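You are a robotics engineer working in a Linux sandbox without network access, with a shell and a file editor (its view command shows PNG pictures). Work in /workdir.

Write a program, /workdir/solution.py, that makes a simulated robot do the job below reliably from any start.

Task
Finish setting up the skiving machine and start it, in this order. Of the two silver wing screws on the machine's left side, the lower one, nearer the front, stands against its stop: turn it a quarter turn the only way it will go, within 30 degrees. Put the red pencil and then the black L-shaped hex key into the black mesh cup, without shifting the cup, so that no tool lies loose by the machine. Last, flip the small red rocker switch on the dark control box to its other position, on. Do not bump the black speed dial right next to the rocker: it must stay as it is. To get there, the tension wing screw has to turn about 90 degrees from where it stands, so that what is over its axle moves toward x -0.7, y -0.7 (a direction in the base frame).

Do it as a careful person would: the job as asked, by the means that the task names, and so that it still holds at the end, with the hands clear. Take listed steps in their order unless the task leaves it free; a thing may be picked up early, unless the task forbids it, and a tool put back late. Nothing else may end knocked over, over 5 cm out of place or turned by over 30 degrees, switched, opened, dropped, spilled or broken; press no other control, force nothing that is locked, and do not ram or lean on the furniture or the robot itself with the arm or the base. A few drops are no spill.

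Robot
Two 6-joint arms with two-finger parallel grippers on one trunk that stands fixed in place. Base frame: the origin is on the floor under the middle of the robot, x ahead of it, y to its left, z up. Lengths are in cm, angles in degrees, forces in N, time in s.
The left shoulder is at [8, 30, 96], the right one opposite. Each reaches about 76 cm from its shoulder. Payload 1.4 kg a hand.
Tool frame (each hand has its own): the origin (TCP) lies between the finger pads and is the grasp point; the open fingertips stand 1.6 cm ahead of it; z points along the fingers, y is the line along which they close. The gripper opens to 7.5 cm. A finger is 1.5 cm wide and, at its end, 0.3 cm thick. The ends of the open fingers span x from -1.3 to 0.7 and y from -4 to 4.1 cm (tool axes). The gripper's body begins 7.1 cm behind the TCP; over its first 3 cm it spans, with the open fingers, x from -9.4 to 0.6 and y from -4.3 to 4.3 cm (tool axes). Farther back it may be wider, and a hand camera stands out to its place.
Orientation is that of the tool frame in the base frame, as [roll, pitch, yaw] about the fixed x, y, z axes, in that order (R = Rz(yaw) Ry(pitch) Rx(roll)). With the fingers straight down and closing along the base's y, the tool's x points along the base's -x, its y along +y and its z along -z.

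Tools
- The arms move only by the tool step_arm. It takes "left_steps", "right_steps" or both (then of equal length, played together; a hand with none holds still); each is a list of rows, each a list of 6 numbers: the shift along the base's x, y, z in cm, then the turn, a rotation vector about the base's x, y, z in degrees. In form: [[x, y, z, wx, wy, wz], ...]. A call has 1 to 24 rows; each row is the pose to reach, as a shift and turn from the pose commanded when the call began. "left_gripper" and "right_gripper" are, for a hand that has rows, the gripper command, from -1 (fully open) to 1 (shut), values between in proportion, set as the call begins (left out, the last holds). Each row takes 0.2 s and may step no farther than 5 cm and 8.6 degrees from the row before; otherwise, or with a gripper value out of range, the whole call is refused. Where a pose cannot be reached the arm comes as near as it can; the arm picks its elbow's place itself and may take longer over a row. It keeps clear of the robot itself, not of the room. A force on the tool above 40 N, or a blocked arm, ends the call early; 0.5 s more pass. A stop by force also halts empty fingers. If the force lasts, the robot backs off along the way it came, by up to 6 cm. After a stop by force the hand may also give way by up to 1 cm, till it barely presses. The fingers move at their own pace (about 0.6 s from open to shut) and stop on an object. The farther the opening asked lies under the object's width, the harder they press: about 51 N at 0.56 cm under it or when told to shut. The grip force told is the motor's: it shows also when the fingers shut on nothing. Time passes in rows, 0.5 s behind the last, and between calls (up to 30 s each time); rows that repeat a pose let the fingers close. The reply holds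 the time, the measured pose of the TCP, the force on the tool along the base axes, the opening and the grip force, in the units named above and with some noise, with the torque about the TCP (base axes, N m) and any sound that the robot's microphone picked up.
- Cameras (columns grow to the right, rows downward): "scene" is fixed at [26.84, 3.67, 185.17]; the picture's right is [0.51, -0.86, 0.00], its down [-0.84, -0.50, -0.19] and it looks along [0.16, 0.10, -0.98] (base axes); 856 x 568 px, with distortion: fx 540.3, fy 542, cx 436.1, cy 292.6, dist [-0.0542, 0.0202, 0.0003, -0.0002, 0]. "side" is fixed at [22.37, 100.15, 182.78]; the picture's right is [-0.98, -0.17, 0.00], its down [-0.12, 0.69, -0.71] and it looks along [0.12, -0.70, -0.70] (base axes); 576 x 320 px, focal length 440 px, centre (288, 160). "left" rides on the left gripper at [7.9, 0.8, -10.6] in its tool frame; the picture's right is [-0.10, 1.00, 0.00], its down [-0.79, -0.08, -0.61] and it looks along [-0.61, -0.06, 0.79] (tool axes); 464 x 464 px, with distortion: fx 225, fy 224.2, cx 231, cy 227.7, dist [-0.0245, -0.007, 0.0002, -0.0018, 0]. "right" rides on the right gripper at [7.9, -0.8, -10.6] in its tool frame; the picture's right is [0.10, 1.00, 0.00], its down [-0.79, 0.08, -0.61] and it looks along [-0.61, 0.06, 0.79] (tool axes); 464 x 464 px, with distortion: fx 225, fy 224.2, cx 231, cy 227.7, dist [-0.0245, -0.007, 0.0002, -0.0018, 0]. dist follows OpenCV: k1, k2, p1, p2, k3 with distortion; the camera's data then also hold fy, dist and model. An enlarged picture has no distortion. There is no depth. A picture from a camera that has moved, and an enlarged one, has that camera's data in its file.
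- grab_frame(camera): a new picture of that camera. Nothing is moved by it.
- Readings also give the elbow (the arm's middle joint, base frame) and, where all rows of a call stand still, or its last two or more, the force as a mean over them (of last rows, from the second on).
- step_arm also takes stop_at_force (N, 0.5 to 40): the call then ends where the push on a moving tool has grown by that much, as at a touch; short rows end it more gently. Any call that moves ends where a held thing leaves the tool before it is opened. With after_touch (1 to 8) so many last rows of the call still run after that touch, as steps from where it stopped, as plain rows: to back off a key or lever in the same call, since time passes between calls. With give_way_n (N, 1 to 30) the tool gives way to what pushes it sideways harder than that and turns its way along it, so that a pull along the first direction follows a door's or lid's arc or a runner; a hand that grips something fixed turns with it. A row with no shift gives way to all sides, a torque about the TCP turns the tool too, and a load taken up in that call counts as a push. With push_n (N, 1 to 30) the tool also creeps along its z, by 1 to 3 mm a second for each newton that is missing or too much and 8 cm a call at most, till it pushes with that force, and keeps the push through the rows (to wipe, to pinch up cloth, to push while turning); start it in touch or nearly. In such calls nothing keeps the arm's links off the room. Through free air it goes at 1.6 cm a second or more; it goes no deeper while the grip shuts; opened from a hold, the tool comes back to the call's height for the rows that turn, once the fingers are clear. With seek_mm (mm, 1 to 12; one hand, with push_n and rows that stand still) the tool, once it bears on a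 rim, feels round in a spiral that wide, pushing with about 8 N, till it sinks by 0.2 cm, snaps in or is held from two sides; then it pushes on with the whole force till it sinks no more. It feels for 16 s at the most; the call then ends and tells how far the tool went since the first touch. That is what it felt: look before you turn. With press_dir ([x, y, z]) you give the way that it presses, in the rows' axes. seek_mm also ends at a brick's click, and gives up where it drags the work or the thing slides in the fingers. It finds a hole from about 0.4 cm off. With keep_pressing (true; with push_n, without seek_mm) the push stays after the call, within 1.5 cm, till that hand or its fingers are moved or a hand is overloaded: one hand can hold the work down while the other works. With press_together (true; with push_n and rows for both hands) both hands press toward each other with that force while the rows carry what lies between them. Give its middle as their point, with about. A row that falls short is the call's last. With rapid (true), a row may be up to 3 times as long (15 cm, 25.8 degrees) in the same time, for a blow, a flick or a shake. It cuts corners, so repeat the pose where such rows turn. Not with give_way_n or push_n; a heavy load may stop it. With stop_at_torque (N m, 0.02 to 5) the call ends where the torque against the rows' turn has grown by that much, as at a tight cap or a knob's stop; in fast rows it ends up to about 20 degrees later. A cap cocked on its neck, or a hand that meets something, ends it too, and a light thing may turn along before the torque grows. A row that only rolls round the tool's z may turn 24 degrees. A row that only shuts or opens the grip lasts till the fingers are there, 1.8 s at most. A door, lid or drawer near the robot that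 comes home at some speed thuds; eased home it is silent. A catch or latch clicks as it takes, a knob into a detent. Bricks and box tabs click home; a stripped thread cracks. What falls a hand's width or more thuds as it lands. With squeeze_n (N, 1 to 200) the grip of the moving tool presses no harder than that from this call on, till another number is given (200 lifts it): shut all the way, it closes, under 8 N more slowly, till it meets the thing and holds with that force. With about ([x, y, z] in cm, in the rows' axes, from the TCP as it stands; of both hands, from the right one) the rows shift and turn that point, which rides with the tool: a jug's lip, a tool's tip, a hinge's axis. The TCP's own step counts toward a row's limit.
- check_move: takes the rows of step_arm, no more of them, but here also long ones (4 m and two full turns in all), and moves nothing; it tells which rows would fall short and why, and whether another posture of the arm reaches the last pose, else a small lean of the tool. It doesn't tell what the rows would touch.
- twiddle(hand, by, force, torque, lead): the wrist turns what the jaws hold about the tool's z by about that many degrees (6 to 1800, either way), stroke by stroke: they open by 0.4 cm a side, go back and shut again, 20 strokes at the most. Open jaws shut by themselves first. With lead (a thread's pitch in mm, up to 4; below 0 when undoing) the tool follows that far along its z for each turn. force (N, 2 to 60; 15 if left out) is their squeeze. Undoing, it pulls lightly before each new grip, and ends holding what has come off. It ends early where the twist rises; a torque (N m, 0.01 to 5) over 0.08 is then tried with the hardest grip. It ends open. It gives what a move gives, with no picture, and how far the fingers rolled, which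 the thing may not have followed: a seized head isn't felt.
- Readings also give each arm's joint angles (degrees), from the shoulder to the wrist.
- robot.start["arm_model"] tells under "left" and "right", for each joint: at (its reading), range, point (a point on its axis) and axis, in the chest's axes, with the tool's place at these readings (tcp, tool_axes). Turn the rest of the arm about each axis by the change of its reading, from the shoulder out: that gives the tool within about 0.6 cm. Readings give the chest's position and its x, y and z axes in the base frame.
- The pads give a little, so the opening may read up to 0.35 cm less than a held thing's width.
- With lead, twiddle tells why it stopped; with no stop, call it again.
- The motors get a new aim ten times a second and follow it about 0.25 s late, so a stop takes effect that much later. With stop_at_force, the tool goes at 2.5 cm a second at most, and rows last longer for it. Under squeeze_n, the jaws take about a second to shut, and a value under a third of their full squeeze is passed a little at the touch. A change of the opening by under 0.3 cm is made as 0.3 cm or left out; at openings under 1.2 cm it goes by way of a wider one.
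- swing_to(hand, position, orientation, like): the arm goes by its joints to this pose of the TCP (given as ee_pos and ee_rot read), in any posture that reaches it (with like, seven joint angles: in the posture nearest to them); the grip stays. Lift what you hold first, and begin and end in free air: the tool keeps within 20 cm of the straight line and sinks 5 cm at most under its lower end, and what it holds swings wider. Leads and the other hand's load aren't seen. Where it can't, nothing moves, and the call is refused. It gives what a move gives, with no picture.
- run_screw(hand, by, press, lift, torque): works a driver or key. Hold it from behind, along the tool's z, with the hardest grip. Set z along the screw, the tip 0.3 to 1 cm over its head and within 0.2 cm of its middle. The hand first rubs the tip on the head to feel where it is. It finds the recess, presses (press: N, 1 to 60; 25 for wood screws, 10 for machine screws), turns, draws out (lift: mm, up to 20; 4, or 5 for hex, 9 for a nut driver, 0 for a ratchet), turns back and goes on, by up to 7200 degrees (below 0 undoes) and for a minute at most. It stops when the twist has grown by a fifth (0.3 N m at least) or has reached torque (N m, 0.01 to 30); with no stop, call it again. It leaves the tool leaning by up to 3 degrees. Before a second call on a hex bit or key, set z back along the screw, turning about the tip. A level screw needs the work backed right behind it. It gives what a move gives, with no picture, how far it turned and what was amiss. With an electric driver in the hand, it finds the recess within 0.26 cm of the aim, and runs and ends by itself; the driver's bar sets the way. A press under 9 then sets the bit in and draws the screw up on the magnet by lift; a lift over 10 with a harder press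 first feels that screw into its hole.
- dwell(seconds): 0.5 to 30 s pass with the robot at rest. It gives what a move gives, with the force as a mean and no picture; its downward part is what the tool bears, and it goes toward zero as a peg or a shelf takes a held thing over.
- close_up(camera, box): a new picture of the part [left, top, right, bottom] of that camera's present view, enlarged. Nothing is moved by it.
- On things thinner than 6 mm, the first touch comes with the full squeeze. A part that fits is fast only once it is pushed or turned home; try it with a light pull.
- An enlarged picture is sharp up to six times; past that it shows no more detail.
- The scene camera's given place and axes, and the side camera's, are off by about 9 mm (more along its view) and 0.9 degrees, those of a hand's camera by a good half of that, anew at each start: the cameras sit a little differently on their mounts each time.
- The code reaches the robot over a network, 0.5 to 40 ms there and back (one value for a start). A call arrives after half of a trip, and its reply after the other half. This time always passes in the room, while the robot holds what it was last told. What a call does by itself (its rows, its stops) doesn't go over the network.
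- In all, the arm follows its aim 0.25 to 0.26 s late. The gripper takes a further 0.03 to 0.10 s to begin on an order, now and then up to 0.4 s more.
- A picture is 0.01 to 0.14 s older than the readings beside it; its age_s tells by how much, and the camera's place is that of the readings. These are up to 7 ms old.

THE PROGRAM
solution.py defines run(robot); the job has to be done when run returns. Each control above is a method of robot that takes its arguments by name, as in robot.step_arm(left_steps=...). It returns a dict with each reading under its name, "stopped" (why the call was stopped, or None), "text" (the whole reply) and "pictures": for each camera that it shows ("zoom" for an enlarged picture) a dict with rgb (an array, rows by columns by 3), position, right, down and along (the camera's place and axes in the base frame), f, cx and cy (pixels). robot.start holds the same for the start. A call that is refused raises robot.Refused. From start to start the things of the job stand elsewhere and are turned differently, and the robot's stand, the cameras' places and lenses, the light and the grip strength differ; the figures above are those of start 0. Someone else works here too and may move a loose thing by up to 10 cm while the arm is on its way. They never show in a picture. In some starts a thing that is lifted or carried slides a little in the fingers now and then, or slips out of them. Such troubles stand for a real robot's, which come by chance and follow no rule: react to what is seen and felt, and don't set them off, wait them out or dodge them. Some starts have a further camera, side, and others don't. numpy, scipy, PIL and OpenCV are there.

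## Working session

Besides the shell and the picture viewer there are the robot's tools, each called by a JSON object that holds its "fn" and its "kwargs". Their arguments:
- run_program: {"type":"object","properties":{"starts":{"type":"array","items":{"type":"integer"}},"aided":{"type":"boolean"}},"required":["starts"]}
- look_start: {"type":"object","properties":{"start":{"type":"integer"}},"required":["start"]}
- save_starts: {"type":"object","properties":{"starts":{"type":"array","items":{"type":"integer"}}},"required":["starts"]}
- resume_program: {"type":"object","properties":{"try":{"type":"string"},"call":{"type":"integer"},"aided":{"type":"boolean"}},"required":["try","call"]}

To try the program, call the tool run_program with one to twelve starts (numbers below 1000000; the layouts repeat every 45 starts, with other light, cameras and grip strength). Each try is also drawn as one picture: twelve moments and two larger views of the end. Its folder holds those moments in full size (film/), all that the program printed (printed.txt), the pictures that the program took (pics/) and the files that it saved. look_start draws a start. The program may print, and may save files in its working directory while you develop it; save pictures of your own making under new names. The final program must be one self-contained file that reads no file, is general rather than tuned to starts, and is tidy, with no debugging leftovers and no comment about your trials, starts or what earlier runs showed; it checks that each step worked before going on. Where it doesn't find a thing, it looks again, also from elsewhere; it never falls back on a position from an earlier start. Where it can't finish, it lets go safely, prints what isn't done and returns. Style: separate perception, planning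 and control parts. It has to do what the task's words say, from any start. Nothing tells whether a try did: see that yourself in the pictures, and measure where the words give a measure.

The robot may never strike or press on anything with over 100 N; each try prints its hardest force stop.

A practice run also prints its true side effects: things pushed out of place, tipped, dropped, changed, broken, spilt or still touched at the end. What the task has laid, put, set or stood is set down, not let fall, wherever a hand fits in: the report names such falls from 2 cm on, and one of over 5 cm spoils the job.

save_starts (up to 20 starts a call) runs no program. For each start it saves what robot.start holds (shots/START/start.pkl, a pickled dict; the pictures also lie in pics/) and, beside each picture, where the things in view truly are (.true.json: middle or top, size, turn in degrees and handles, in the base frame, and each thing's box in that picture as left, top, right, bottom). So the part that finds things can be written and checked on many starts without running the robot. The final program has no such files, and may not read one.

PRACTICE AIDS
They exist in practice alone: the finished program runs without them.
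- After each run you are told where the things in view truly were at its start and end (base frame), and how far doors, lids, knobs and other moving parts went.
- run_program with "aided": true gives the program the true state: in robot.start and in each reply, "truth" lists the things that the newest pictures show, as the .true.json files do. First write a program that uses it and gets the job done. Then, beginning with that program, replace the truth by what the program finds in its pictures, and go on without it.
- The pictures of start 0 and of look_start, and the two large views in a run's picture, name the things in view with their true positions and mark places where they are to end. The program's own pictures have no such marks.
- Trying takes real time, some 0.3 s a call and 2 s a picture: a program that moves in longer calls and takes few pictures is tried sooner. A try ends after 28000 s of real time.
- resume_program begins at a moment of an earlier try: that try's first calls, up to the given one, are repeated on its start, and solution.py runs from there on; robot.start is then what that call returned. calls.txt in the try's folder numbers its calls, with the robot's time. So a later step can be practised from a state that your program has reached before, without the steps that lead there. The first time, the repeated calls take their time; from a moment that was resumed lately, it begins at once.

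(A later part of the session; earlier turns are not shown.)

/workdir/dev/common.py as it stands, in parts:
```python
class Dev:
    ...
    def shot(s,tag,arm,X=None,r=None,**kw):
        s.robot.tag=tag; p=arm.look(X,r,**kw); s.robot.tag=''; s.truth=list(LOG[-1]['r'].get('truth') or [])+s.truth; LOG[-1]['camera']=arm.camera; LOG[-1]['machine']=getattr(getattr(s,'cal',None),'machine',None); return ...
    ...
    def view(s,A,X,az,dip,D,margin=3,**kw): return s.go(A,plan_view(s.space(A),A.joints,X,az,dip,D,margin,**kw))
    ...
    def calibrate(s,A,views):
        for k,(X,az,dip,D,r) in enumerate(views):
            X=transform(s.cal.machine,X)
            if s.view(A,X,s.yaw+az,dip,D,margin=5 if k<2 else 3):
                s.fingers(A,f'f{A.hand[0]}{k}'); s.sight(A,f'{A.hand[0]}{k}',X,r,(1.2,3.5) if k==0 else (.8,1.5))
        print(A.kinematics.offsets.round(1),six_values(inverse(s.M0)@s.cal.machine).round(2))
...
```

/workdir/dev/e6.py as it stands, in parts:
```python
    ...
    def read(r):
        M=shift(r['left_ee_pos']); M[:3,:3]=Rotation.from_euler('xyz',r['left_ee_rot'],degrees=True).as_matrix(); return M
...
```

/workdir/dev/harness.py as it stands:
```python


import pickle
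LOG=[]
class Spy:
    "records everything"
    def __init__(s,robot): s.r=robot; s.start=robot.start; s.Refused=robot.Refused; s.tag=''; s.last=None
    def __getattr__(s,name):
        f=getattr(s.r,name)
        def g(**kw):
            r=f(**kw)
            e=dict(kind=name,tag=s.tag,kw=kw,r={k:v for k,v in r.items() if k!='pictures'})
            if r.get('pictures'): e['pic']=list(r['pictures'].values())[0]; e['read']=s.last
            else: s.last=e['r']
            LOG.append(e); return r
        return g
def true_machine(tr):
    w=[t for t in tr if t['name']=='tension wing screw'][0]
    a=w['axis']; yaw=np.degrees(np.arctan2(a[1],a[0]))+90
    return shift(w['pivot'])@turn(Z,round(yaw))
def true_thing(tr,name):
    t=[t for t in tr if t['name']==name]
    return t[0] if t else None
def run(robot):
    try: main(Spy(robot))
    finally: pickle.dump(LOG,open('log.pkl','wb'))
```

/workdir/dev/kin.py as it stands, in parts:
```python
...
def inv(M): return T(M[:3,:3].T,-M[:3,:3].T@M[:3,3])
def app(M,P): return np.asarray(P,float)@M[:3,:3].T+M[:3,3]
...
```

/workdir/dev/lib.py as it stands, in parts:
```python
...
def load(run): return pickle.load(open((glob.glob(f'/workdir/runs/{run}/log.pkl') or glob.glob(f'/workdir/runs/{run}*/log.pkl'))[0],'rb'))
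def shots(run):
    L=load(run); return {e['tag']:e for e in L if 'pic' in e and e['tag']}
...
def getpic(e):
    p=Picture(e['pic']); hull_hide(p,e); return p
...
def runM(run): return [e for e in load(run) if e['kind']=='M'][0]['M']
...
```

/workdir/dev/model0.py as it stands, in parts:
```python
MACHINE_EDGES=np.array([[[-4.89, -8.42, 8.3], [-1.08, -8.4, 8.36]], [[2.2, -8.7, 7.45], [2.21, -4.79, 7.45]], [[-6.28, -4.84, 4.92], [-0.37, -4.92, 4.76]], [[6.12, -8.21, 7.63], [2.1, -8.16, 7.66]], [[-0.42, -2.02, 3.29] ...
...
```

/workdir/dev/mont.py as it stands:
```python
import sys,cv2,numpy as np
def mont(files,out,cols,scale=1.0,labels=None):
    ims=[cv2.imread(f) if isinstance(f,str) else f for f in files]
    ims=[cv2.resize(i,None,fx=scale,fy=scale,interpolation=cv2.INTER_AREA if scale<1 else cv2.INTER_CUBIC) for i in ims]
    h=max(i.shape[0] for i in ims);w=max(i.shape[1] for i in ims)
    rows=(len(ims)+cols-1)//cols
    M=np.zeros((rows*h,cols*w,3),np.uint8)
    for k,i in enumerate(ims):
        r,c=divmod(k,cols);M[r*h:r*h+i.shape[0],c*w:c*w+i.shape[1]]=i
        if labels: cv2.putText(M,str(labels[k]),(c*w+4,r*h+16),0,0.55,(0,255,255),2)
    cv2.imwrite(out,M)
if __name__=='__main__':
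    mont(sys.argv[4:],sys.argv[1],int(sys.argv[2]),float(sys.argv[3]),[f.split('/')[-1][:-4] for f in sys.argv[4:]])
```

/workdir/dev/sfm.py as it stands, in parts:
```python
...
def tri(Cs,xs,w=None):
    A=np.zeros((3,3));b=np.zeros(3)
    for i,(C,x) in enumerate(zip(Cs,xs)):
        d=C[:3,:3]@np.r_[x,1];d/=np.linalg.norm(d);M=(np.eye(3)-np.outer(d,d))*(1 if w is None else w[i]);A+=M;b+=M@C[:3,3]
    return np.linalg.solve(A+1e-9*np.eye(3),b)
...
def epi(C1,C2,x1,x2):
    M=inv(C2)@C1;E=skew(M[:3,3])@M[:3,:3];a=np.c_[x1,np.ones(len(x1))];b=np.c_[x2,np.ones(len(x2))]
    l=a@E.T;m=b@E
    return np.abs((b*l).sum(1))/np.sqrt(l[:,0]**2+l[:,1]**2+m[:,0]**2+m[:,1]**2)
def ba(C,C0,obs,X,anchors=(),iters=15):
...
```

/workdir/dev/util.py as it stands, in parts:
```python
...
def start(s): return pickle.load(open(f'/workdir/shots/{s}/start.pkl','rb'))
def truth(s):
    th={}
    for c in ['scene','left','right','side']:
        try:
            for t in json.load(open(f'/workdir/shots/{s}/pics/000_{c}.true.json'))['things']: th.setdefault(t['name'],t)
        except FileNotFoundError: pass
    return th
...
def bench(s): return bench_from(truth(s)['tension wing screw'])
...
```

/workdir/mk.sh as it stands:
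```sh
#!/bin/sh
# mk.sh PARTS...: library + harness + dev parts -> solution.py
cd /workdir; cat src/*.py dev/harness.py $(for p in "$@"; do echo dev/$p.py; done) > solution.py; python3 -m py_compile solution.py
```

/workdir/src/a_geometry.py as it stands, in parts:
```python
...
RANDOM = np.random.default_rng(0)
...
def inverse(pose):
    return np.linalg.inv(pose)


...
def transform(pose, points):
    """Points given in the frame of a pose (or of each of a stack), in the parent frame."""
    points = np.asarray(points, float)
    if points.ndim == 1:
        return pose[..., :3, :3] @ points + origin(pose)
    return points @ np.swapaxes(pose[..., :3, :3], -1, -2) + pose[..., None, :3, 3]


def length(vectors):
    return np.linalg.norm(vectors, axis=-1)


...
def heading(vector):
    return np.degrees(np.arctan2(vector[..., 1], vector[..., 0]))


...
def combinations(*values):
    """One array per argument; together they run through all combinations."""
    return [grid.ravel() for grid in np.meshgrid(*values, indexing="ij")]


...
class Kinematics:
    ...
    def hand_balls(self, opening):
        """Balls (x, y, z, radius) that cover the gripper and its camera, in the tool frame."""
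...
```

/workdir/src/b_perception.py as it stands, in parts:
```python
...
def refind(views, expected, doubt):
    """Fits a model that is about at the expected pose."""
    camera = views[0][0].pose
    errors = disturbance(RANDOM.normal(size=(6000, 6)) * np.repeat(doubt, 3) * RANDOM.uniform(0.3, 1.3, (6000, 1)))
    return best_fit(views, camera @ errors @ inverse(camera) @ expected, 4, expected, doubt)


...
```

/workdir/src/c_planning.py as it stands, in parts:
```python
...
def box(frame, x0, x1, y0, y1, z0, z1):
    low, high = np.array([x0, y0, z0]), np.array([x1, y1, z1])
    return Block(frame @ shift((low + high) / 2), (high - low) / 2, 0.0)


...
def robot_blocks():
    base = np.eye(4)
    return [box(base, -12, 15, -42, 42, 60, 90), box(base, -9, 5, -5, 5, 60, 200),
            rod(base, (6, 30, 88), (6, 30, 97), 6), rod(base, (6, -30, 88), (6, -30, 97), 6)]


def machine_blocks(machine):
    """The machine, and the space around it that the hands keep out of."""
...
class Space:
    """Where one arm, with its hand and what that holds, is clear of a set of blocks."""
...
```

```bash
cd /workdir && cat dev/sfm.py dev/e4.py; python3 - <<'E'
import pickle
p=pickle.load(open('dev/poses1.pkl','rb')); print(type(p),len(p),list(p.items())[0])
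s=pickle.load(open('dev/sfm2.pkl','rb')); print(s.keys(),list(s['C']))
E
```

```text
from util import *
from scipy.optimize import least_squares
from scipy.sparse import lil_matrix
import re,itertools
def norm_pts(p,uv):
    K,d=cam_K(p); return cv2.undistortPoints(np.array(uv,float).reshape(-1,1,2),K,d)[:,0]
def feats(p):
    g=cv2.cvtColor(p['rgb'],cv2.COLOR_RGB2GRAY); g=cv2.GaussianBlur(g,(0,0),.7)
    g=cv2.createCLAHE(2,(4,4)).apply(g)
    k,d=cv2.SIFT_create(1200,contrastThreshold=.02).detectAndCompute(g,None)
    d=np.sqrt(d/d.sum(1,keepdims=True))
    return norm_pts(p,[np.array(x.pt)-.25 for x in k]),d.astype(np.float32),np.full(len(k),p['f'])
def tri(Cs,xs,w=None):
    A=np.zeros((3,3));b=np.zeros(3)
    for i,(C,x) in enumerate(zip(Cs,xs)):
        d=C[:3,:3]@np.r_[x,1];d/=np.linalg.norm(d);M=(np.eye(3)-np.outer(d,d))*(1 if w is None else w[i]);A+=M;b+=M@C[:3,3]
    return np.linalg.solve(A+1e-9*np.eye(3),b)
def skew(t): return np.array([[0,-t[2],t[1]],[t[2],0,-t[0]],[-t[1],t[0],0]])
def epi(C1,C2,x1,x2):
    M=inv(C2)@C1;E=skew(M[:3,3])@M[:3,:3];a=np.c_[x1,np.ones(len(x1))];b=np.c_[x2,np.ones(len(x2))]
    l=a@E.T;m=b@E
    return np.abs((b*l).sum(1))/np.sqrt(l[:,0]**2+l[:,1]**2+m[:,0]**2+m[:,1]**2)
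def ba(C,C0,obs,X,anchors=(),iters=15):
    ci,pi,xy,f=obs
    for it in range(iters):
        R=np.array([c[:3,:3] for c in C]);t=np.array([c[:3,3] for c in C])
        Y=np.einsum('nji,nj->ni',R[ci],X[pi]-t[ci]);z=Y[:,2:]
        r=(Y[:,:2]/z-xy)*f[:,None]; e=np.linalg.norm(r,axis=1); w=1/(1+(e/(max(1,8-it)))**2)*(z[:,0]>2)
        Jp=np.zeros((len(Y),2,3));Jp[:,0,0]=Jp[:,1,1]=1;Jp[:,:,2]=-Y[:,:2]/z;Jp*=(f[:,None]/z)[:,:,None]
        JX=Jp@R[ci].transpose(0,2,1); S=np.array([skew(y) for y in Y]); Jc=np.concatenate([Jp@S,-JX],2)
        n=len(C);m=len(X)
        U=np.zeros((n,6,6));V=np.zeros((m,3,3));gc=np.zeros((n,6));gx=np.zeros((m,3))
        W=w[:,None,None]
        np.add.at(U,ci,W*Jc.transpose(0,2,1)@Jc);np.add.at(V,pi,W*JX.transpose(0,2,1)@JX)
        np.add.at(gc,ci,np.einsum('nij,ni->nj',W*Jc,r));np.add.at(gx,pi,np.einsum('nij,ni->nj',W*JX,r))
        Wm=np.zeros((n,6,m,3));np.add.at(Wm,(ci,slice(None),pi),W*Jc.transpose(0,2,1)@JX)
        for i in range(n):
            d=np.r_[rv(C0[i][:3,:3].T@C[i][:3,:3])*RAD,C[i][:3,3]-C0[i][:3,3]];k=np.r_[[1/.05**2]*3,[1/.8**2]*3]
            U[i]+=np.diag(k);gc[i]+=k*d
        Vi=np.linalg.inv(V+1e-2*np.eye(3)); WV=np.einsum('acmi,mij->acmj',Wm,Vi).reshape(6*n,3*m);Wf=Wm.reshape(6*n,3*m)
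        H=-WV@Wf.T
        for i in range(n):H[6*i:6*i+6,6*i:6*i+6]+=U[i]
        dc=-np.linalg.solve(H,gc.ravel()-WV@gx.ravel())
        X=X-np.einsum('mij,mj->mi',Vi,gx+(Wf.T@dc).reshape(m,3))
        dc=dc.reshape(n,6);C=[T(c[:3,:3]@vr(d[:3]/RAD),c[:3,3]+d[3:]) for c,d in zip(C,dc)]
    return C,X,e
def solve(groups,C0):
    F=[[np.concatenate(a) for a in zip(*[feats(p) for p in g])] for g in groups]; n=len(F)
    raw={}
    for i,j in itertools.combinations(range(n),2):
        S=F[i][1]@F[j][1].T; a=np.argmax(S,1);b=np.argmax(S,0); k=np.arange(len(a)); best=S[k,a]
        near=np.linalg.norm(F[j][0][None]-F[j][0][a][:,None],axis=2)<.01
        S[near]=0; sec=S.max(1)
        ok=(b[a]==k)&((2-2*best)<.72*(2-2*sec))&(np.linalg.norm(F[i][0]-F[j][0][a],axis=1)>.01)
        raw[i,j]=np.c_[k[ok],a[ok]]
    C=list(C0)
    for rnd,th in enumerate((.06,.02,.004,.003)):
        ob=[];X=[]
        par={}
        def find(x):
            while par.setdefault(x,x)!=x: x=par[x]
            return x
        for (i,j),m in raw.items():
            if len(m)<5: continue
            x1,x2=F[i][0][m[:,0]],F[j][0][m[:,1]]; ok=epi(C[i],C[j],x1,x2)<th
            if rnd==0:
                if ok.sum()<12: continue
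                E,mk=cv2.findEssentialMat(x1[ok],x2[ok],np.eye(3),cv2.RANSAC,.999,.002)
                if mk is None or mk.sum()<12: continue
                ok[np.where(ok)[0]]=mk[:,0]>0
            if ok.sum()<5: continue
            for a,b in m[ok]: par[find((i,a))]=find((j,b))
        tr={}
        for x in par: tr.setdefault(find(x),[]).append(x)
        for t in tr.values():
            if len({c for c,_ in t})<(3 if rnd else 2): continue
            P=tri([C[c] for c,_ in t],[F[c][0][k] for c,k in t])
            if min(app(inv(C[c]),P)[2] for c,_ in t)<10 or np.linalg.norm(P-(-10,-10,80))>90 or P[2]<72: continue
            for c,k in t: ob.append((c,len(X),*F[c][0][k],F[c][2][k]))
            X.append(P)
        ob=np.array(ob);obs=(ob[:,0].astype(int),ob[:,1].astype(int),ob[:,2:4],ob[:,4])
        C,X,e=ba(C,C0,obs,np.array(X))
        print(rnd,len(X),len(e),np.median(e),(e<2).mean(),np.bincount(obs[0][e<2],minlength=n))
    good=np.bincount(obs[1],e>2,len(X))==0
    return C,X[good]
if __name__=='__main__':
    P=pics('006_start0');B=bench(0)
    G={}
    for t,e in P.items():
        k=t[:2] if t[:2] in('sc','sd') else re.match(r'[a-z]\d+',t).group()
        G.setdefault(k,[]).append(t)
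    C0=[inv(B)@cam_pose(P[g[0]]['pic']) for g in G.values()]
    C,X=solve([[P[t]['pic'] for t in g] for g in G.values()],C0)
    pickle.dump(dict(C={t:c for g,c in zip(G.values(),C) for t in g},X=X),open('/workdir/dev/sfm0.pkl','wb'))
    for k,a,b in zip(G,C0,C): print(k,b[:3,3]-a[:3,3],rv(b[:3,:3]@a[:3,:3].T),end=' ; ')
def main(robot):
    global RANDOM; RANDOM=np.random.default_rng(int(robot.start['pictures']['scene']['rgb'].sum()))
    rd=dict(robot.start); L,R=Arm(robot,'left',rd),Arm(robot,'right',rd)
    truth=list(robot.start['truth'])
    def shot(tag,arm,X=None,r=None):
        robot.tag=tag; p=arm.look(X,r); robot.tag=''; truth.extend(LOG[-1]['r'].get('truth') or []); return p
    for A in (L,R):
        A.slide(shift(7*Z)@A.aim); 
        A.swing(np.array([0,-10,68,78,90,0.]))
    for k,yaw in enumerate((35,-15)):
        L.swing(np.array([yaw,12,46,78,90,0.])); shot(f'sv{k}',L); shot(f'svz{k}',L,transform(L.pose,(-3,0,50)),35)
    M=true_machine(truth); c=np.array(true_thing(truth,'pen pot')['centre']); yaw=heading(M[:3,0])
    LOG.append(dict(kind='M',M=M,tag='M',cup=c))
    blocks=robot_blocks()+machine_blocks(M)+[box(np.eye(4),-100,200,-200,200,70,78.3),box(M,-27,-17,-57,-44,-5,2),rod(np.eye(4),c-5*Z,c+2*Z,5.5)]
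    def space(A): return Space(A.kinematics,A.hand_balls(),blocks)
    def go(A,q,margin=2.5):
        if q is None: print('no pose'); return False
        w=space(A).route(A.joints,q,margin)
        if w is None: print('no route'); return False
        for x in w: A.swing(x)
        return True
    def view(A,X,az,dip,D,margin=3,**kw): return go(A,plan_view(space(A),A.joints,X,az,dip,D,margin,**kw))
    for A in (R,L):
        go(A,A.kinematics.joints(shift((36,0.6*A.kinematics.base[1],95))@attitude(-20*A.kinematics.side,80,0)))
        for w in (7.5,3.4,0):
            A.grip(w); shot(f'f{A.hand[0]}{w}',A,transform(A.pose,(0,0,-1.5)),7.5)
        A.grip(7.5)
        if A is R: go(R,np.array([-25,-10,68,78,90,0.]))
    for k,(X,az,dip,D,r) in enumerate((((-4,-14,5),RANDOM.uniform(-40,10),35,48,28),((-4,-4,2),-45,30,33,17),((-3,-3,1),-60,25,22,11),((-1,-1,0),-85,15,18,8))):
        X=transform(M,X)
        if view(L,X,yaw+az,dip,D):
            shot(f'v{k}',L,X,r); shot(f'vf{k}',L)
            if k>1: shot(f'vz{k}',L,origin(M),3.5)
            d=transform(inverse(M),transform(L.pose,L.kinematics.camera))
    L.grip(3.4)
    for k,(az,dip,roll,back) in enumerate(((-40,25,-95,7),(-36,20,-100,3.5),(-36,15,-75,3))):
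        P=M@attitude(az,dip,roll)@shift((0,0,-back)); P=shift(transform(M,(0,1,0))-origin(M))@P
        q,sl,cl=space(L).rate(P[None])
        if sl[0]>0 and cl[0]>1 and go(L,q[0]):
            L.settle(P,tolerance=.03,tries=1)
            shot(f'pf{k}',L); shot(f'p{k}',L,transform(M,(-2,-2,1)),8); shot(f'pz{k}',L,origin(M),3.5)
    L.slide(L.aim@shift((0,0,-5))); L.grip(7.5)
    X=transform(M,(-22,-49,0))
    if view(L,X,heading(X-L.kinematics.base),45,28): shot('b0',L,X,14); shot('bf0',L)
    if view(L,X,yaw+RANDOM.uniform(-60,0),50,18): shot('b1',L,X,9)
    for k,X in enumerate(((-42,0,-5),(-42,-28,-5))):
        X=transform(M,X)
        if view(L,X,heading(X-L.kinematics.base),80,36): shot(f't{k}',L,X,25); shot(f'tf{k}',L)
<class 'dict'> 182 (('008_start8', 'v2'), (array([[  0.86581518,  -0.42942597,   0.25682174, -13.13503226],
       [  0.17819721,  -0.21498503,  -0.96022247,  15.13595326],
       [  0.4675573 ,   0.87714011,  -0.10961479,   8.55355005],
       [  0.        ,   0.        ,   0.        ,   1.        ]]), 0.6820631254811393))
dict_keys(['C', 'X']) ['w0f', 'w0', 'w0z', 'w1f', 'w1', 'w1z', 'w2f', 'w2', 'w2z', 'w3f', 'w3', 'w3z', 'w4f', 'w4', 'w4z', 'w5f', 'w5', 'w5z', 'w6f', 'w6', 'w6z', 'w7f', 'w7', 'w7z', 'w8f', 'w8', 'w8z', 'w9f', 'w9', 'w9z', 'w10f', 'w10', 'w10z', 'w11f', 'w11', 'w11z', 'w12f', 'w12', 'w12z', 'w13f', 'w13', 'w13z', 'w14f', 'w14', 'w14z', 'w15f', 'w15', 'w15z', 'w16f', 'w16', 'w16z', 'w17f', 'w17', 'w17z', 'w18f', 'w18', 'w18z', 'w19f', 'w19', 'w19z', 'w20f', 'w20', 'w20z', 'w21f', 'w21', 'w21z', 'm0f', 'm0', 'm1f', 'm1', 'm2f', 'm2', 'm3f', 'm3', 'm4f', 'm4', 'm5f', 'm5', 'm6f', 'm6', 'm7f', 'm7', 'b0f', 'b0', 'b1f', 'b1', 'b2f', 'b2', 'b3f', 'b3', 'b4f', 'b4', 'b5f', 'b5', 'sc0', 'sc1', 'sc2', 'sd0', 'sd1', 'sd2']
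```

```bash
cd /workdir/dev && python3 - <<'E'
from util import *
import os
for s in range(40):
    if not os.path.exists(f'/workdir/shots/{s}/start.pkl'): continue
    t=truth(s)
    try: B=bench(s)
    except KeyError: print(s,'no screw'); continue
    yaw=round(np.degrees(np.arctan2(B[1,0],B[0,0])))
    def f(n):
        if n not in t: return '   -   '
        c=np.array(t[n]['centre']); m=app(inv(B),c)
        return f"b({c[0]:3.0f},{c[1]:3.0f}) m({m[0]:3.0f},{m[1]:3.0f})"+(f" y{t[n]['yaw']:4.0f}" if n!='pen pot' else '')
    print(f'{s:2d} {yaw:2d} ({B[0,3]:.0f},{B[1,3]:.0f}) cup',f('pen pot'),'pen',f('pencil'),'key',f('hex key'))
E
```

```text
 0 45 (57,50) cup b( 58,-10) m(-42,-43) pen b( 30, 19) m(-41, -3) y -52 key b( 39,  4) m(-46,-20) y   4
 1  0 (76,15) cup b( 34,-24) m(-42,-39) pen b( 26, 16) m(-50,  0) y -24 key b( 20,  1) m(-56,-14) y-101
 2 45 (57,50) cup b( 58, -7) m(-40,-41) pen b( 33, 12) m(-44,-10) y  62 key b( 41, -4) m(-50,-27) y-157
 3  0 (76,15) cup b( 46,-27) m(-30,-42) pen b( 36, 13) m(-39, -2) y  80 key b( 25,-14) m(-51,-29) y  94
 4  0 (76,15) cup b( 32,-12) m(-44,-27) pen b( 28, 15) m(-47,  0) y-128 key b( 22, -1) m(-54,-16) y  14
 5 45 (57,57) cup b( 48, -0) m(-47,-35) pen b( 22, 22) m(-50, -0) y-151 key b( 32,  5) m(-55,-19) y-141
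 6  0 (76,15) cup b( 42, -8) m(-34,-22) pen b( 34, 14) m(-42, -1) y   8 key b( 26, -7) m(-50,-22) y   3
 7  0 (76,15) cup b( 34,-10) m(-42,-25) pen b( 32, 17) m(-44,  2) y -84 key b( 22,  0) m(-54,-15) y  20
 8  0 (76,10) cup b( 44,-36) m(-32,-46) pen b( 44,-13) m(-32,-23) y -19 key b( 22,-20) m(-54,-30) y -44
 9  0 (76,15) cup b( 34,-28) m(-42,-43) pen b( 32, 13) m(-44, -2) y -48 key b( 22, -4) m(-54,-19) y -90
10  0 (76,15) cup b( 34,-23) m(-42,-38) pen b( 31,  9) m(-45, -6) y -93 key b( 22, -0) m(-54,-15) y  39
11 45 (43,64) cup b( 46, -4) m(-46,-50) pen b( 24, 27) m(-40,-13) y  39 key b( 26, 16) m(-46,-22) y 173
13  0 (76,10) cup b( 49,-11) m(-27,-21) pen b( 33, 19) m(-43,  9) y 129 key b( 24, -2) m(-52,-12) y-155
14 45 (50,64) cup b( 53,  4) m(-41,-45) pen b( 24, 24) m(-47,-10) y  36 key b( 25, 11) m(-55,-20) y -97
15  0 (76,10) cup b( 44,-18) m(-32,-28) pen b( 36, -5) m(-40,-15) y-113 key b( 21,-10) m(-55,-20) y -76
16 45 (57,50) cup b( 49, -1) m(-42,-31) pen b( 26, 15) m(-47, -3) y  70 key b( 41, -7) m(-52,-29) y -29
17 45 (47,68) cup b( 49,  3) m(-44,-47) pen b( 23, 32) m(-42, -8) y 160 key b( 30, 13) m(-51,-27) y-145
18 45 (57,50) cup b( 49,-12) m(-50,-38) pen b( 32, 12) m(-45, -8) y 131 key b( 28,  5) m(-53,-11) y-102
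19  0 (76,10) cup b( 31,-22) m(-45,-32) pen b( 29,  6) m(-47, -4) y  93 key b( 21,-11) m(-55,-21) y  40
20  0 (76,15) cup b( 45,-17) m(-31,-32) pen b( 42,  8) m(-34, -7) y -83 key b( 23,-10) m(-53,-25) y  83
21 45 (47,61) cup b( 42,  2) m(-45,-38) pen b( 29, 32) m(-32, -8) y 104 key b( 28, 14) m(-46,-19) y 132
22 45 (43,71) cup b( 50, 26) m(-27,-37) pen b( 23, 39) m(-37, -8) y -22 key b( 20, 23) m(-50,-18) y  50
23  0 (76,10) cup b( 35,-20) m(-41,-30) pen b( 40, -6) m(-36,-16) y  38 key b( 20,-12) m(-56,-22) y -91
24  0 (76,15) cup b( 43,-27) m(-33,-42) pen b( 46, -8) m(-30,-23) y -97 key b( 30,-12) m(-46,-27) y-169
25 45 (57,50) cup b( 48,-16) m(-54,-41) pen b( 42, 11) m(-39,-17) y  72 key b( 34, -2) m(-53,-21) y-125
26  0 (76,15) cup b( 38, -9) m(-38,-24) pen b( 29, 12) m(-47, -3) y-128 key b( 25,-15) m(-51,-30) y-166
27  0 (76,15) cup b( 42, -8) m(-34,-23) pen b( 37,  4) m(-39,-11) y  15 key b( 27, -6) m(-49,-21) y  74
28  0 (76,15) cup b( 48,-24) m(-28,-39) pen b( 48,  4) m(-28,-11) y-107 key b( 32, -8) m(-44,-23) y  92
29  0 (76,15) cup b( 33,-22) m(-43,-37) pen b( 46,  2) m(-30,-13) y-140 key b( 33, -2) m(-43,-18) y 112
30 45 (50,64) cup b( 52, 15) m(-33,-36) pen b( 37, 27) m(-36,-17) y  52 key b( 34, 10) m(-50,-27) y -51
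31 45 (50,64) cup b( 54, 12) m(-35,-40) pen b( 22, 30) m(-44, -4) y 141 key b( 21, 19) m(-53,-11) y 112
32 45 (57,57) cup b( 45, 13) m(-40,-23) pen b( 26, 26) m(-44,  0) y 117 key b( 27, 10) m(-55,-11) y  -3
33 45 (47,61) cup b( 60,  2) m(-32,-50) pen b( 42, 27) m(-27,-20) y 121 key b( 36, 12) m(-42,-27) y -80
34  0 (76,15) cup b( 32,-22) m(-44,-37) pen b( 35,  5) m(-41,-10) y -25 key b( 26, -5) m(-50,-20) y -85
35  0 (76,15) cup b( 35,-17) m(-41,-32) pen b( 32, 22) m(-44,  7) y -38 key b( 25, -2) m(-51,-18) y -42
36  0 (76,15) cup b( 42,-18) m(-34,-33) pen b( 35, 11) m(-41, -4) y 121 key b( 24,  4) m(-51,-11) y -75
37 45 (57,57) cup b( 53, 17) m(-31,-25) pen b( 32, 18) m(-45,-10) y-149 key b( 41, -4) m(-55,-32) y-173
38  0 (76,15) cup b( 36, -8) m(-40,-23) pen b( 34, 14) m(-42, -1) y-144 key b( 21,  2) m(-55,-14) y -90
39  0 (76,10) cup b( 35,-21) m(-41,-31) pen b( 34, 10) m(-42, -0) y -18 key b( 19, -8) m(-57,-18) y  69
```

```bash
cd /workdir && cat > dev/e7.py <<'E'
def main(robot):
    global RANDOM; RANDOM=np.random.default_rng(int(robot.start['pictures']['scene']['rgb'].sum()))
    D=Dev(robot);L=D.L;R=D.R;U=RANDOM.uniform
    D.calibrate(L,LEFT_VIEWS[:2]); M=D.cal.machine
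    def space(A,M_=None,opening=None):
        return Space(A.kinematics,A.hand_balls(),robot_blocks()+machine_blocks(M)+[box(M,-100,-15,-200,200,-15,3),box(M,-100,200,-200,200,-15,-5)])
    D.space=space
    for A in (L,R):
        h=A.hand[0].upper()
        for k in range(5 if A is L else 10):
            X=transform(M,(-7,-20+U(-5,5),3)); d=U(30,62)
            if D.view(A,X,heading(X-A.kinematics.base)+U(-35,35),U(20,60),d,margin=5): D.shot(f'{h}m{k}',A,X,26); D.shot(f'{h}m{k}f',A)
        X=transform(M,(-22,-50,-2))
        if length((X-A.kinematics.base)[:2])<76:
            for k in range(8):
                if D.view(A,X,heading(X-A.kinematics.base)+U(-50,50),U(30,85),U(18,36),margin=3): D.shot(f'{h}b{k}',A,X,11); D.shot(f'{h}b{k}f',A)
        D.go(A,np.array([-20,-10,68,78,90,0.]))
E
./mk.sh model0 common e7
```

```text
(no output)
```

{"fn": "run_program", "kwargs": {"starts": [0,1,14,7], "aided": true}}

```text
start 0: the program ran to its end; ended at 75 s after 69 calls; force stops 0; side effects: none; picture: runs/013_start0/film.png
truly, at the start (base frame, cm): tension wing screw middle [57.5, 49.8, 83.3], turned to -180.0 degrees (shut -180.0, open 180.0); pencil middle [30.2, 19.0, 78.4], turned -52.0 degrees; pen pot middle [58.3, -9.8, 82.9], turned 157.0 degrees; hex key middle [38.7, 3.9, 78.2], turned 4.0 degrees; skiver switch middle [74.6, 0.6, 83.1], turned to 9.0 degrees (shut 9.0, open -9.0); speed dial middle [78.1, -3.1, 83.4], turned to -45.0 degrees (shut -45.0, open 45.0); chestnut trial strip middle [37.8, 34.3, 78.1], turned -49.0 degrees; tan leather offcut middle [42.9, 25.9, 78.1], turned -15.0 degrees; roller tilt knob middle [48.5, 37.6, 82.9], turned to 0.0 degrees (shut -180.0, open 180.0); brown leather middle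 [53.6, 35.3, 87.9], turned to 0.6 degrees (shut 0.0, open 80.0); small knurled knob middle [54.2, 33.5, 83.9], turned to 0.0 degrees (shut -180.0, open 180.0); tan leather pocket middle [55.6, 37.3, 89.2], turned -45.0 degrees; tan leather pocket middle [29.3, 40.7, 78.4], turned -41.0 degrees; brown leather middle [27.3, 38.3, 78.4], turned to -0.0 degrees (shut 0.0, open 80.0); brown leather middle [31.3, 42.9, 78.4], turned to -0.0 degrees (shut 0.0, open 80.0); brown leather middle [57.5, 39.2, 90.4], turned to -0.5 degrees (shut 0.0, open 80.0)
truly, at the end (base frame, cm): tension wing screw middle [57.5, 49.8, 83.3], turned to -180.0 degrees (shut -180.0, open 180.0); pencil middle [30.2, 19.0, 78.4], turned -52.0 degrees; pen pot middle [58.3, -9.8, 82.9], turned 157.0 degrees; hex key middle [38.7, 3.9, 78.2], turned 4.0 degrees; skiver switch middle [74.6, 0.6, 83.1], turned to 9.0 degrees (shut 9.0, open -9.0); speed dial middle [78.1, -3.1, 83.4], turned to -45.0 degrees (shut -45.0, open 45.0); foot lift lever middle [57.7, 37.5, 103.7], turned to -0.0 degrees (shut 0.0, open 60.0); thickness dial middle [65.8, 40.0, 108.0], turned to 0.0 degrees (shut -60.0, open 120.0); tan leather pocket middle [55.6, 37.3, 89.2], turned -45.0 degrees; brown leather middle [53.6, 35.3, 87.9], turned to 0.6 degrees (shut 0.0, open 80.0); brown leather middle [57.5, 39.2, 90.4], turned to -0.5 degrees (shut 0.0, open 80.0); presser foot middle [62.5, 38.1, 95.3], slid to 0.06 (shut 0.0, open 0.8); roller tilt knob middle [48.5, 37.6, 82.9], turned to 0.0 degrees (shut -180.0, open 180.0); tan leather pocket middle [29.3, 40.7, 78.4], turned -41.0 degrees; brown leather middle [31.3, 42.9, 78.4], turned to -0.0 degrees (shut 0.0, open 80.0); brown leather middle [27.3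, 38.3, 78.4], turned to -0.0 degrees (shut 0.0, open 80.0)
truly, parts that move: tension wing screw turns from -180 (shut) to 180 (open) degrees: -180 at the start, -180 to -180 on the way, -180 at the end; skiver switch turns from 9 (shut) to -9 (open) degrees: 9 at the start, 9 to 9 on the way, 9 at the end; speed dial turns from -45 (shut) to 45 (open) degrees: -45 at the start, -45 to -45 on the way, -45 at the end; roller tilt knob turns from -180 (shut) to 180 (open) degrees: 0 at the start, 0 to 0 on the way, 0 at the end; brown leather turns from 0 (shut) to 80 (open) degrees: 0.6 at the start, 0.6 to 0.6 on the way, 0.6 at the end; small knurled knob turns from -180 (shut) to 180 (open) degrees: 0 at the start, 0 to 0 on the way, 0 at the end; brown leather turns from 0 (shut) to 80 (open) degrees: -0 at the start, -0 to -0 on the way, -0 at the end; brown leather turns from 0 (shut) to 80 (open) degrees: -0 at the start, -0 to -0 on the way, -0 at the end
l0 0.55 1.12cm 1.9d | l1 0.67 0.36cm 1.2d | [ 0.  -0.1  0.5 -1.5  1.1 -0.2] [ 0.93 -0.22  0.08  0.    0.    0.68]

start 1: the program ran to its end; ended at 93 s after 93 calls; force stops 0; side effects: none; picture: runs/013_start1/film.png
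truly, at the start (base frame, cm): tension wing screw middle [75.9, 14.5, 83.3], turned to -180.0 degrees (shut -180.0, open 180.0); pencil middle [26.2, 15.5, 78.4], turned -24.0 degrees; pen pot middle [33.7, -24.2, 82.9], turned -158.0 degrees; hex key middle [20.3, 0.9, 78.2], turned -101.0 degrees; skiver switch middle [53.2, -32.3, 83.1], turned to 9.0 degrees (shut 9.0, open -9.0); speed dial middle [53.0, -37.4, 83.4], turned to -45.0 degrees (shut -45.0, open 45.0); brown leather middle [46.4, 27.8, 78.4], turned to -0.0 degrees (shut 0.0, open 80.0); tan leather pocket middle [49.5, 28.0, 78.4], turned -86.0 degrees; chestnut leather offcut middle [45.3, -20.0, 78.1], turned -140.0 degrees; brown leather middle [52.5, 28.2, 78.4], turned to -0.0 degrees (shut 0.0, open 80.0); brown leather middle [56.5, 28.9, 78.4], turned to -0.0 degrees (shut 0.0, open 80.0); chestnut trial strip middle [51.0, 17.5, 78.1], turned -94.0 degrees; chestnut leather pocket middle [59.5, 28.5, 78.4], turned -97.0 degrees; tan leather offcut middle [43.8, 8.0, 78.1], turned -60.0 degrees; brown leather middle [62.5, 28.1, 78.4], turned to -0.0 degrees (shut 0.0, open 80.0); roller tilt knob middle [60.9, 12.3, 82.9], turned to 0.0 degrees (shut -180.0, open 180.0)
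truly, at the end (base frame, cm): tension wing screw middle [75.9, 14.5, 83.3], turned to -180.0 degrees (shut -180.0, open 180.0); pencil middle [26.2, 15.5, 78.4], turned -24.0 degrees; pen pot middle [33.7, -24.2, 82.9], turned -158.0 degrees; hex key middle [20.3, 0.9, 78.2], turned -101.0 degrees; skiver switch middle [53.2, -32.3, 83.1], turned to 9.0 degrees (shut 9.0, open -9.0); speed dial middle [53.0, -37.4, 83.4], turned to -45.0 degrees (shut -45.0, open 45.0)
truly, parts that move: tension wing screw turns from -180 (shut) to 180 (open) degrees: -180 at the start, -180 to -180 on the way, -180 at the end; skiver switch turns from 9 (shut) to -9 (open) degrees: 9 at the start, 9 to 9 on the way, 9 at the end; speed dial turns from -45 (shut) to 45 (open) degrees: -45 at the start, -45 to -45 on the way, -45 at the end; brown leather turns from 0 (shut) to 80 (open) degrees: -0 at the start, -0 to -0 on the way, -0 at the end; brown leather turns from 0 (shut) to 80 (open) degrees: -0 at the start, -0 to -0 on the way, -0 at the end; brown leather turns from 0 (shut) to 80 (open) degrees: -0 at the start, -0 to -0 on the way, -0 at the end; brown leather turns from 0 (shut) to 80 (open) degrees: -0 at the start, -0 to -0 on the way, -0 at the end; roller tilt knob turns from -180 (shut) to 180 (open) degrees: 0 at the start, 0 to 0 on the way, 0 at the end
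l0 0.53 0.67cm 2.1d | l1 0.65 0.46cm 1.1d | [-0.  -0.1  0.7 -0.1 -0.9 -1.9] [ 0.17 -0.63  0.17  0.    0.    0.08]

start 14: the program ran to its end; ended at 101 s after 95 calls; force stops 0; side effects: none; picture: runs/013_start14/film.png
truly, at the start (base frame, cm): tension wing screw middle [50.5, 63.9, 83.3], turned to -180.0 degrees (shut -180.0, open 180.0); pencil middle [24.5, 24.0, 78.4], turned 36.0 degrees; pen pot middle [52.9, 4.1, 82.9], turned 146.0 degrees; hex key middle [25.4, 11.1, 78.2], turned -97.0 degrees; skiver switch middle [67.5, 14.8, 83.1], turned to 9.0 degrees (shut 9.0, open -9.0); speed dial middle [71.0, 11.0, 83.4], turned to -45.0 degrees (shut -45.0, open 45.0); brown leather middle [26.6, 60.3, 78.4], turned to -0.0 degrees (shut 0.0, open 80.0); brown leather middle [24.2, 57.0, 78.4], turned to -0.0 degrees (shut 0.0, open 80.0); tan leather pocket middle [22.3, 54.8, 78.4], turned -41.0 degrees; chestnut leather pocket middle [29.0, 62.2, 78.4], turned -52.0 degrees; brown leather middle [20.3, 52.5, 78.4], turned to -0.0 degrees (shut 0.0, open 80.0); brown leather middle [31.3, 64.1, 78.4], turned to -0.0 degrees (shut 0.0, open 80.0); tan back panel middle [20.0, 75.9, 78.4], turned -43.0 degrees; brown leather middle [34.6, 66.5, 78.4], turned to 0.0 degrees (shut 0.0, open 80.0); gridded work mat middle [14.8, 76.4, 78.1], turned -45.0 degrees; skived tan pocket middle [36.4, 68.9, 78.4], turned 144.0 degrees
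truly, at the end (base frame, cm): tension wing screw middle [50.5, 63.9, 83.3], turned to -180.0 degrees (shut -180.0, open 180.0); pencil middle [24.5, 24.0, 78.4], turned 36.0 degrees; pen pot middle [52.9, 4.1, 82.9], turned 146.0 degrees; hex key middle [25.4, 11.1, 78.2], turned -97.0 degrees; skiver switch middle [67.5, 14.8, 83.1], turned to 9.0 degrees (shut 9.0, open -9.0); speed dial middle [71.0, 11.0, 83.4], turned to -45.0 degrees (shut -45.0, open 45.0); foot lift lever middle [50.6, 51.6, 103.7], turned to -0.0 degrees (shut 0.0, open 60.0); thickness dial middle [58.7, 54.2, 108.0], turned to 0.0 degrees (shut -60.0, open 120.0); presser foot middle [55.4, 52.2, 95.3], slid to 0.06 (shut 0.0, open 0.8); brown leather middle [46.6, 49.5, 87.9], turned to 0.6 degrees (shut 0.0, open 80.0); tan leather pocket middle [48.5, 51.4, 89.2], turned -45.0 degrees; brown leather middle [50.5, 53.4, 90.4], turned to -0.5 degrees (shut 0.0, open 80.0); small knurled knob middle [47.1, 47.7, 83.9], turned to 0.0 degrees (shut -180.0, open 180.0); roller tilt knob middle [41.4, 51.7, 82.9], turned to 0.0 degrees (shut -180.0, open 180.0); emery roller middle [54.0, 51.8, 88.7], turned to 0.0 degrees (shut 0.0, open 360.0); tan leather offcut middle [35.9, 40.1, 78.1], turned -15.0 degrees
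truly, parts that move: tension wing screw turns from -180 (shut) to 180 (open) degrees: -180 at the start, -180 to -180 on the way, -180 at the end; skiver switch turns from 9 (shut) to -9 (open) degrees: 9 at the start, 9 to 9 on the way, 9 at the end; speed dial turns from -45 (shut) to 45 (open) degrees: -45 at the start, -45 to -45 on the way, -45 at the end; brown leather turns from 0 (shut) to 80 (open) degrees: -0 at the start, -0 to -0 on the way, -0 at the end; brown leather turns from 0 (shut) to 80 (open) degrees: -0 at the start, -0 to -0 on the way, -0 at the end; brown leather turns from 0 (shut) to 80 (open) degrees: -0 at the start, -0 to -0 on the way, -0 at the end; brown leather turns from 0 (shut) to 80 (open) degrees: -0 at the start, -0 to -0 on the way, -0 at the end; brown leather turns from 0 (shut) to 80 (open) degrees: 0 at the start, 0 to 0 on the way, 0 at the end
l0 0.48 1.12cm 2.1d | l1 0.59 0.67cm 0.8d | [-0.   0.4 -0.4 -1.3  0.6  2.2] [ 1.07 -0.69  0.21  0.    0.    0.43]

start 7: the program ran to its end; ended at 89 s after 92 calls; force stops 0; side effects: none; picture: runs/013_start7/film.png
truly, at the start (base frame, cm): tension wing screw middle [75.9, 14.5, 83.3], turned to -180.0 degrees (shut -180.0, open 180.0); pencil middle [31.5, 16.7, 78.4], turned -84.0 degrees; pen pot middle [33.5, -10.0, 82.9], turned -37.0 degrees; hex key middle [22.3, 0.2, 78.2], turned 20.0 degrees; skiver switch middle [53.2, -32.3, 83.1], turned to 9.0 degrees (shut 9.0, open -9.0); speed dial middle [53.0, -37.4, 83.4], turned to -45.0 degrees (shut -45.0, open 45.0); brown leather middle [46.4, 27.8, 78.4], turned to -0.0 degrees (shut 0.0, open 80.0); tan leather pocket middle [49.5, 28.0, 78.4], turned -86.0 degrees; chestnut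 leather offcut middle [45.7, -20.0, 78.1], turned -140.0 degrees; brown leather middle [52.5, 28.2, 78.4], turned to -0.0 degrees (shut 0.0, open 80.0); brown leather middle [56.5, 28.9, 78.4], turned to -0.0 degrees (shut 0.0, open 80.0); chestnut trial strip middle [51.0, 17.5, 78.1], turned -94.0 degrees; chestnut leather pocket middle [59.5, 28.5, 78.4], turned -97.0 degrees; tan leather offcut middle [44.2, 8.0, 78.1], turned -60.0 degrees; brown leather middle [62.5, 28.1, 78.4], turned to -0.0 degrees (shut 0.0, open 80.0); roller tilt knob middle [60.9, 12.3, 82.9], turned to 0.0 degrees (shut -180.0, open 180.0)
truly, at the end (base frame, cm): tension wing screw middle [75.9, 14.5, 83.3], turned to -180.0 degrees (shut -180.0, open 180.0); pencil middle [31.5, 16.7, 78.4], turned -84.0 degrees; pen pot middle [33.5, -10.0, 82.9], turned -37.0 degrees; hex key middle [22.3, 0.2, 78.2], turned 20.0 degrees; skiver switch middle [53.2, -32.3, 83.1], turned to 9.0 degrees (shut 9.0, open -9.0); speed dial middle [53.0, -37.4, 83.4], turned to -45.0 degrees (shut -45.0, open 45.0); brown leather middle [46.4, 27.8, 78.4], turned to -0.0 degrees (shut 0.0, open 80.0)
truly, parts that move: tension wing screw turns from -180 (shut) to 180 (open) degrees: -180 at the start, -180 to -180 on the way, -180 at the end; skiver switch turns from 9 (shut) to -9 (open) degrees: 9 at the start, 9 to 9 on the way, 9 at the end; speed dial turns from -45 (shut) to 45 (open) degrees: -45 at the start, -45 to -45 on the way, -45 at the end; brown leather turns from 0 (shut) to 80 (open) degrees: -0 at the start, -0 to -0 on the way, -0 at the end; brown leather turns from 0 (shut) to 80 (open) degrees: -0 at the start, -0 to -0 on the way, -0 at the end; brown leather turns from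 0 (shut) to 80 (open) degrees: -0 at the start, -0 to -0 on the way, -0 at the end; brown leather turns from 0 (shut) to 80 (open) degrees: -0 at the start, -0 to -0 on the way, -0 at the end; roller tilt knob turns from -180 (shut) to 180 (open) degrees: 0 at the start, 0 to 0 on the way, 0 at the end
l0 0.51 2.65cm 3.5d | l1 0.62 0.67cm 0.7d | [ 0.  -0.2  0.6  0.8  3.1  0.5] [0.05 0.8  0.19 0.   0.   0.24]
```

```bash
cd /workdir/dev && cat > sfm3.py <<'E'
from lib import *
exec(open('model0.py').read())
def groups(run):
    P=shots(run); M=runM(run); G=[]
    for t,e in P.items():
        if t[:2] in('Lm','Rm','Lb','Rb','l0','l1') and t[-1]!='f': G.append((run,t,[e,P[t+'f']],inverse(M)@e['camera']))
    return G
def pic(e,C):
    p=getpic(e); p.pose=C; return p
def feats(p):
    g=cv2.cvtColor(p.rgb,cv2.COLOR_RGB2GRAY); g=cv2.createCLAHE(2,(4,4)).apply(cv2.GaussianBlur(g,(0,0),.7))
    k,d=cv2.SIFT_create(900,contrastThreshold=.02).detectAndCompute(g,cv2.erode(p.clear,np.ones((9,9))))
    d=np.sqrt(d/d.sum(1,keepdims=True))
    return (np.array([x.pt for x in k])-.25-p.centre)/p.focal,d.astype(np.float32),np.full(len(k),p.focal)
if __name__=='__main__':
    G=sum([groups(f'013_start{s}') for s in (0,1,14,7)],[]); print(len(G))
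    C0=[];fixed=[];F=[]
    for run,t,es,C in G:
        ps=[pic(e,C) for e in es]; ok=False
        if t[:2] in('Lm','l0','l1'):
            f=refind([(p,MACHINE_EDGES) for p in ps],np.eye(4),(1.5,2.5)); ok=f.share>.4; print(t,round(f.share,2),end=' ')
            if ok: C=inverse(f.pose)@C
        C0.append(C);fixed.append(ok);F.append([np.concatenate(a) for a in zip(*[feats(p) for p in ps])])
    raw={}
    for i,j in itertools.combinations(range(len(G)),2):
        S=F[i][1]@F[j][1].T; a=np.argmax(S,1);b=np.argmax(S,0); k=np.where(b[a]==np.arange(len(a)))[0]; a=a[k]; S=S[k]; best=S[np.arange(len(k)),a]
        S[length(F[j][0][None]-F[j][0][a][:,None])<.01]=0
        ok=(2-2*best)<.7*(2-2*S.max(1)); raw[i,j]=np.c_[k[ok],a[ok]]
    pickle.dump(dict(G=[g[:2] for g in G],C0=C0,fixed=fixed,F=[(f[0],f[2]) for f in F],raw=raw),open('match3.pkl','wb'))
E
time python3 sfm3.py
```

```text
92
l0 0.55 l1 0.67 Lm0 0.52 Lm1 0.55 Lm2 0.53 Lm3 0.52 Lm4 0.31 l0 0.53 l1 0.65 Lm0 0.51 Lm1 0.29 Lm2 0.37 Lm3 0.29 Lm4 0.46 l0 0.48 l1 0.58 Lm0 0.39 Lm1 0.32 Lm2 0.31 Lm3 0.47 Lm4 0.39 l0 0.51 l1 0.62 Lm0 0.45 Lm1 0.33 Lm2 0.48 Lm3 0.49 Lm4 0.48 
real	2m29.485s
user	4m10.091s
sys	0m10.042s
```

```bash
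cd /workdir/dev && cat > sfm3b.py <<'E'
import pickle,numpy as np,cv2,re
src=open('sfm.py').read().replace("k=np.r_[[1/.05**2]*3,[1/.8**2]*3]","k=np.r_[[1/.06**2]*3,[1/2.**2]*3]*(3000 if FIX[i] else 1)").split("if __name__")[0]
exec(src)
D=pickle.load(open('match3.pkl','rb')); F=D['F'];raw=D['raw'];C0=D['C0'];n=len(F);C=list(C0);FIX=D['fixed']
for rnd,th in enumerate((.12,.03,.01,.004,.003)):
    par={};ob=[];X=[]
    def find(x):
        while par.setdefault(x,x)!=x: par[x]=par[par[x]]; x=par[x]
        return x
    for (i,j),m in raw.items():
        if len(m)<8: continue
        x1,x2=F[i][0][m[:,0]],F[j][0][m[:,1]]; ok=epi(C[i],C[j],x1,x2)<th
        if rnd<2:
            if ok.sum()<15: continue
            E,mk=cv2.findEssentialMat(x1[ok],x2[ok],np.eye(3),cv2.RANSAC,.999,.002)
            if mk is None or mk.sum()<15: continue
            ok[np.where(ok)[0]]=mk[:,0]>0
        if ok.sum()<6: continue
        for a,b in m[ok]: par[find((i,a))]=find((j,b))
    tr={}
    for x in par: tr.setdefault(find(x),[]).append(x)
    for t in tr.values():
        cs={c for c,_ in t}
        if len(cs)<3 or len(t)>3*len(cs): continue
        P=tri([C[c] for c,_ in t],[F[c][0][k] for c,k in t])
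        if min(app(inv(C[c]),P)[2] for c,_ in t)<8 or np.linalg.norm(P-(-5,-30,0))>75 or P[2]<-9 or (P[0]<-28): continue
        for c,k in t: ob.append((c,len(X),*F[c][0][k],F[c][1][k]))
        X.append(P)
    ob=np.array(ob);obs=(ob[:,0].astype(int),ob[:,1].astype(int),ob[:,2:4],ob[:,4])
    C,X,e=ba(C,C0,obs,np.array(X),iters=12)
    cnt=np.bincount(obs[0][e<2],minlength=n); print(rnd,len(X),len(e),np.median(e),(e<2).mean(),cnt.min(),flush=True)
pickle.dump(dict(G=D['G'],C=C,cnt=cnt,X=X),open('sfm3.pkl','wb'))
for g,c,a,b in zip(D['G'],cnt,C0,C): print(g[0][9:],g[1],c,f'{np.linalg.norm(a[:3,3]-b[:3,3]):.1f}/{np.linalg.norm(rv(b[:3,:3]@a[:3,:3].T)):.1f}',end='; ')
E
time python3 sfm3b.py
```

```text
0 3905 38277 0.48511752202743635 0.8084750633539723 49
1 4080 40792 0.4887518453095178 0.8155275544224357 50
2 3867 36006 0.6749061236312615 0.711909126256735 59
3 4312 43695 0.5590133455405797 0.7885570431399473 75
4 4347 44275 0.5121693474894552 0.8173009599096556 76
0 l0 530 0.0/0.0; 0 l1 435 0.0/0.0; 0 Lm0 272 0.0/0.1; 0 Lm1 288 0.0/0.0; 0 Lm2 337 0.0/0.0; 0 Lm3 430 0.0/0.0; 0 Lm4 288 1.0/1.4; 0 Rm0 471 3.5/6.8; 0 Rm1 440 4.0/6.7; 0 Rm2 470 3.6/6.9; 0 Rm3 558 4.3/7.6; 0 Rm4 567 4.7/7.6; 0 Rm5 325 4.1/5.8; 0 Rm6 396 2.9/6.9; 0 Rm7 430 2.9/6.8; 0 Rm8 506 2.8/7.2; 0 Rm9 370 3.9/6.5; 1 l0 747 0.0/0.0; 1 l1 442 0.0/0.0; 1 Lm0 400 0.0/0.0; 1 Lm1 308 0.8/1.0; 1 Lm2 547 0.5/1.3; 1 Lm3 392 0.6/1.3; 1 Lm4 332 0.0/0.0; 1 Rm0 403 0.2/1.3; 1 Rm1 366 0.5/1.3; 1 Rm2 397 0.2/1.1; 1 Rm3 491 0.3/1.1; 1 Rm4 377 0.6/1.2; 1 Rm5 374 0.4/1.4; 1 Rm6 546 0.2/1.1; 1 Rm7 235 0.5/1.4; 1 Rm8 253 0.2/1.5; 1 Rm9 458 0.6/1.3; 1 Rb0 225 0.6/2.0; 1 Rb1 275 0.3/1.8; 1 Rb2 150 0.8/1.7; 1 Rb3 186 0.6/1.7; 1 Rb4 237 0.8/1.9; 1 Rb5 270 0.8/1.6; 1 Rb6 245 0.7/2.0; 1 Rb7 253 0.8/1.6; 14 l0 700 0.0/0.0; 14 l1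 465 0.0/0.0; 14 Lm0 347 1.9/1.0; 14 Lm1 494 1.8/1.1; 14 Lm2 444 1.7/1.0; 14 Lm3 235 0.0/0.1; 14 Lm4 414 1.9/1.3; 14 Lb0 221 1.1/1.1; 14 Lb1 198 1.2/1.2; 14 Lb2 238 1.3/1.4; 14 Lb3 315 1.3/1.6; 14 Lb4 165 1.2/1.0; 14 Lb5 274 1.2/1.4; 14 Lb6 191 1.2/1.5; 14 Lb7 199 1.2/1.1; 14 Rm0 582 1.2/1.5; 14 Rm1 394 1.2/1.3; 14 Rm2 466 0.8/1.7; 14 Rm3 548 0.6/1.8; 14 Rm4 434 0.9/1.5; 14 Rm5 467 1.2/1.7; 14 Rm6 616 1.0/1.5; 14 Rm7 546 1.0/2.0; 14 Rm8 567 0.6/1.8; 14 Rm9 244 0.9/1.6; 7 l0 644 0.0/0.0; 7 l1 476 0.0/0.0; 7 Lm0 615 0.0/0.0; 7 Lm1 597 0.6/0.6; 7 Lm2 477 0.0/0.1; 7 Lm3 377 0.0/0.1; 7 Lm4 465 0.0/0.1; 7 Rm0 492 0.3/2.2; 7 Rm1 657 0.6/2.0; 7 Rm2 686 0.6/2.0; 7 Rm3 359 0.7/0.6; 7 Rm4 364 0.8/0.6; 7 Rm5 582 0.8/1.1; 7 Rm6 347 0.6/0.9; 7 Rm7 424 1.0/0.8; 7 Rm8 449 0.8/0.2; 7 Rm9 605 1.0/0.9; 7 Rb0 134 0.4/1.1; 7 Rb1 76 0.3/1.6; 7 Rb2 253 0.6/1.0; 7 Rb3 238 0.5/1.1; 7 Rb4 255 0.5/1.0; 7 Rb5 267 0.2/2.2; 7 Rb6 260 0.2/1.4; 7 Rb7 301 0.2/1.9; 
real	4m20.909s
user	4m29.381s
sys	0m2.867s
```

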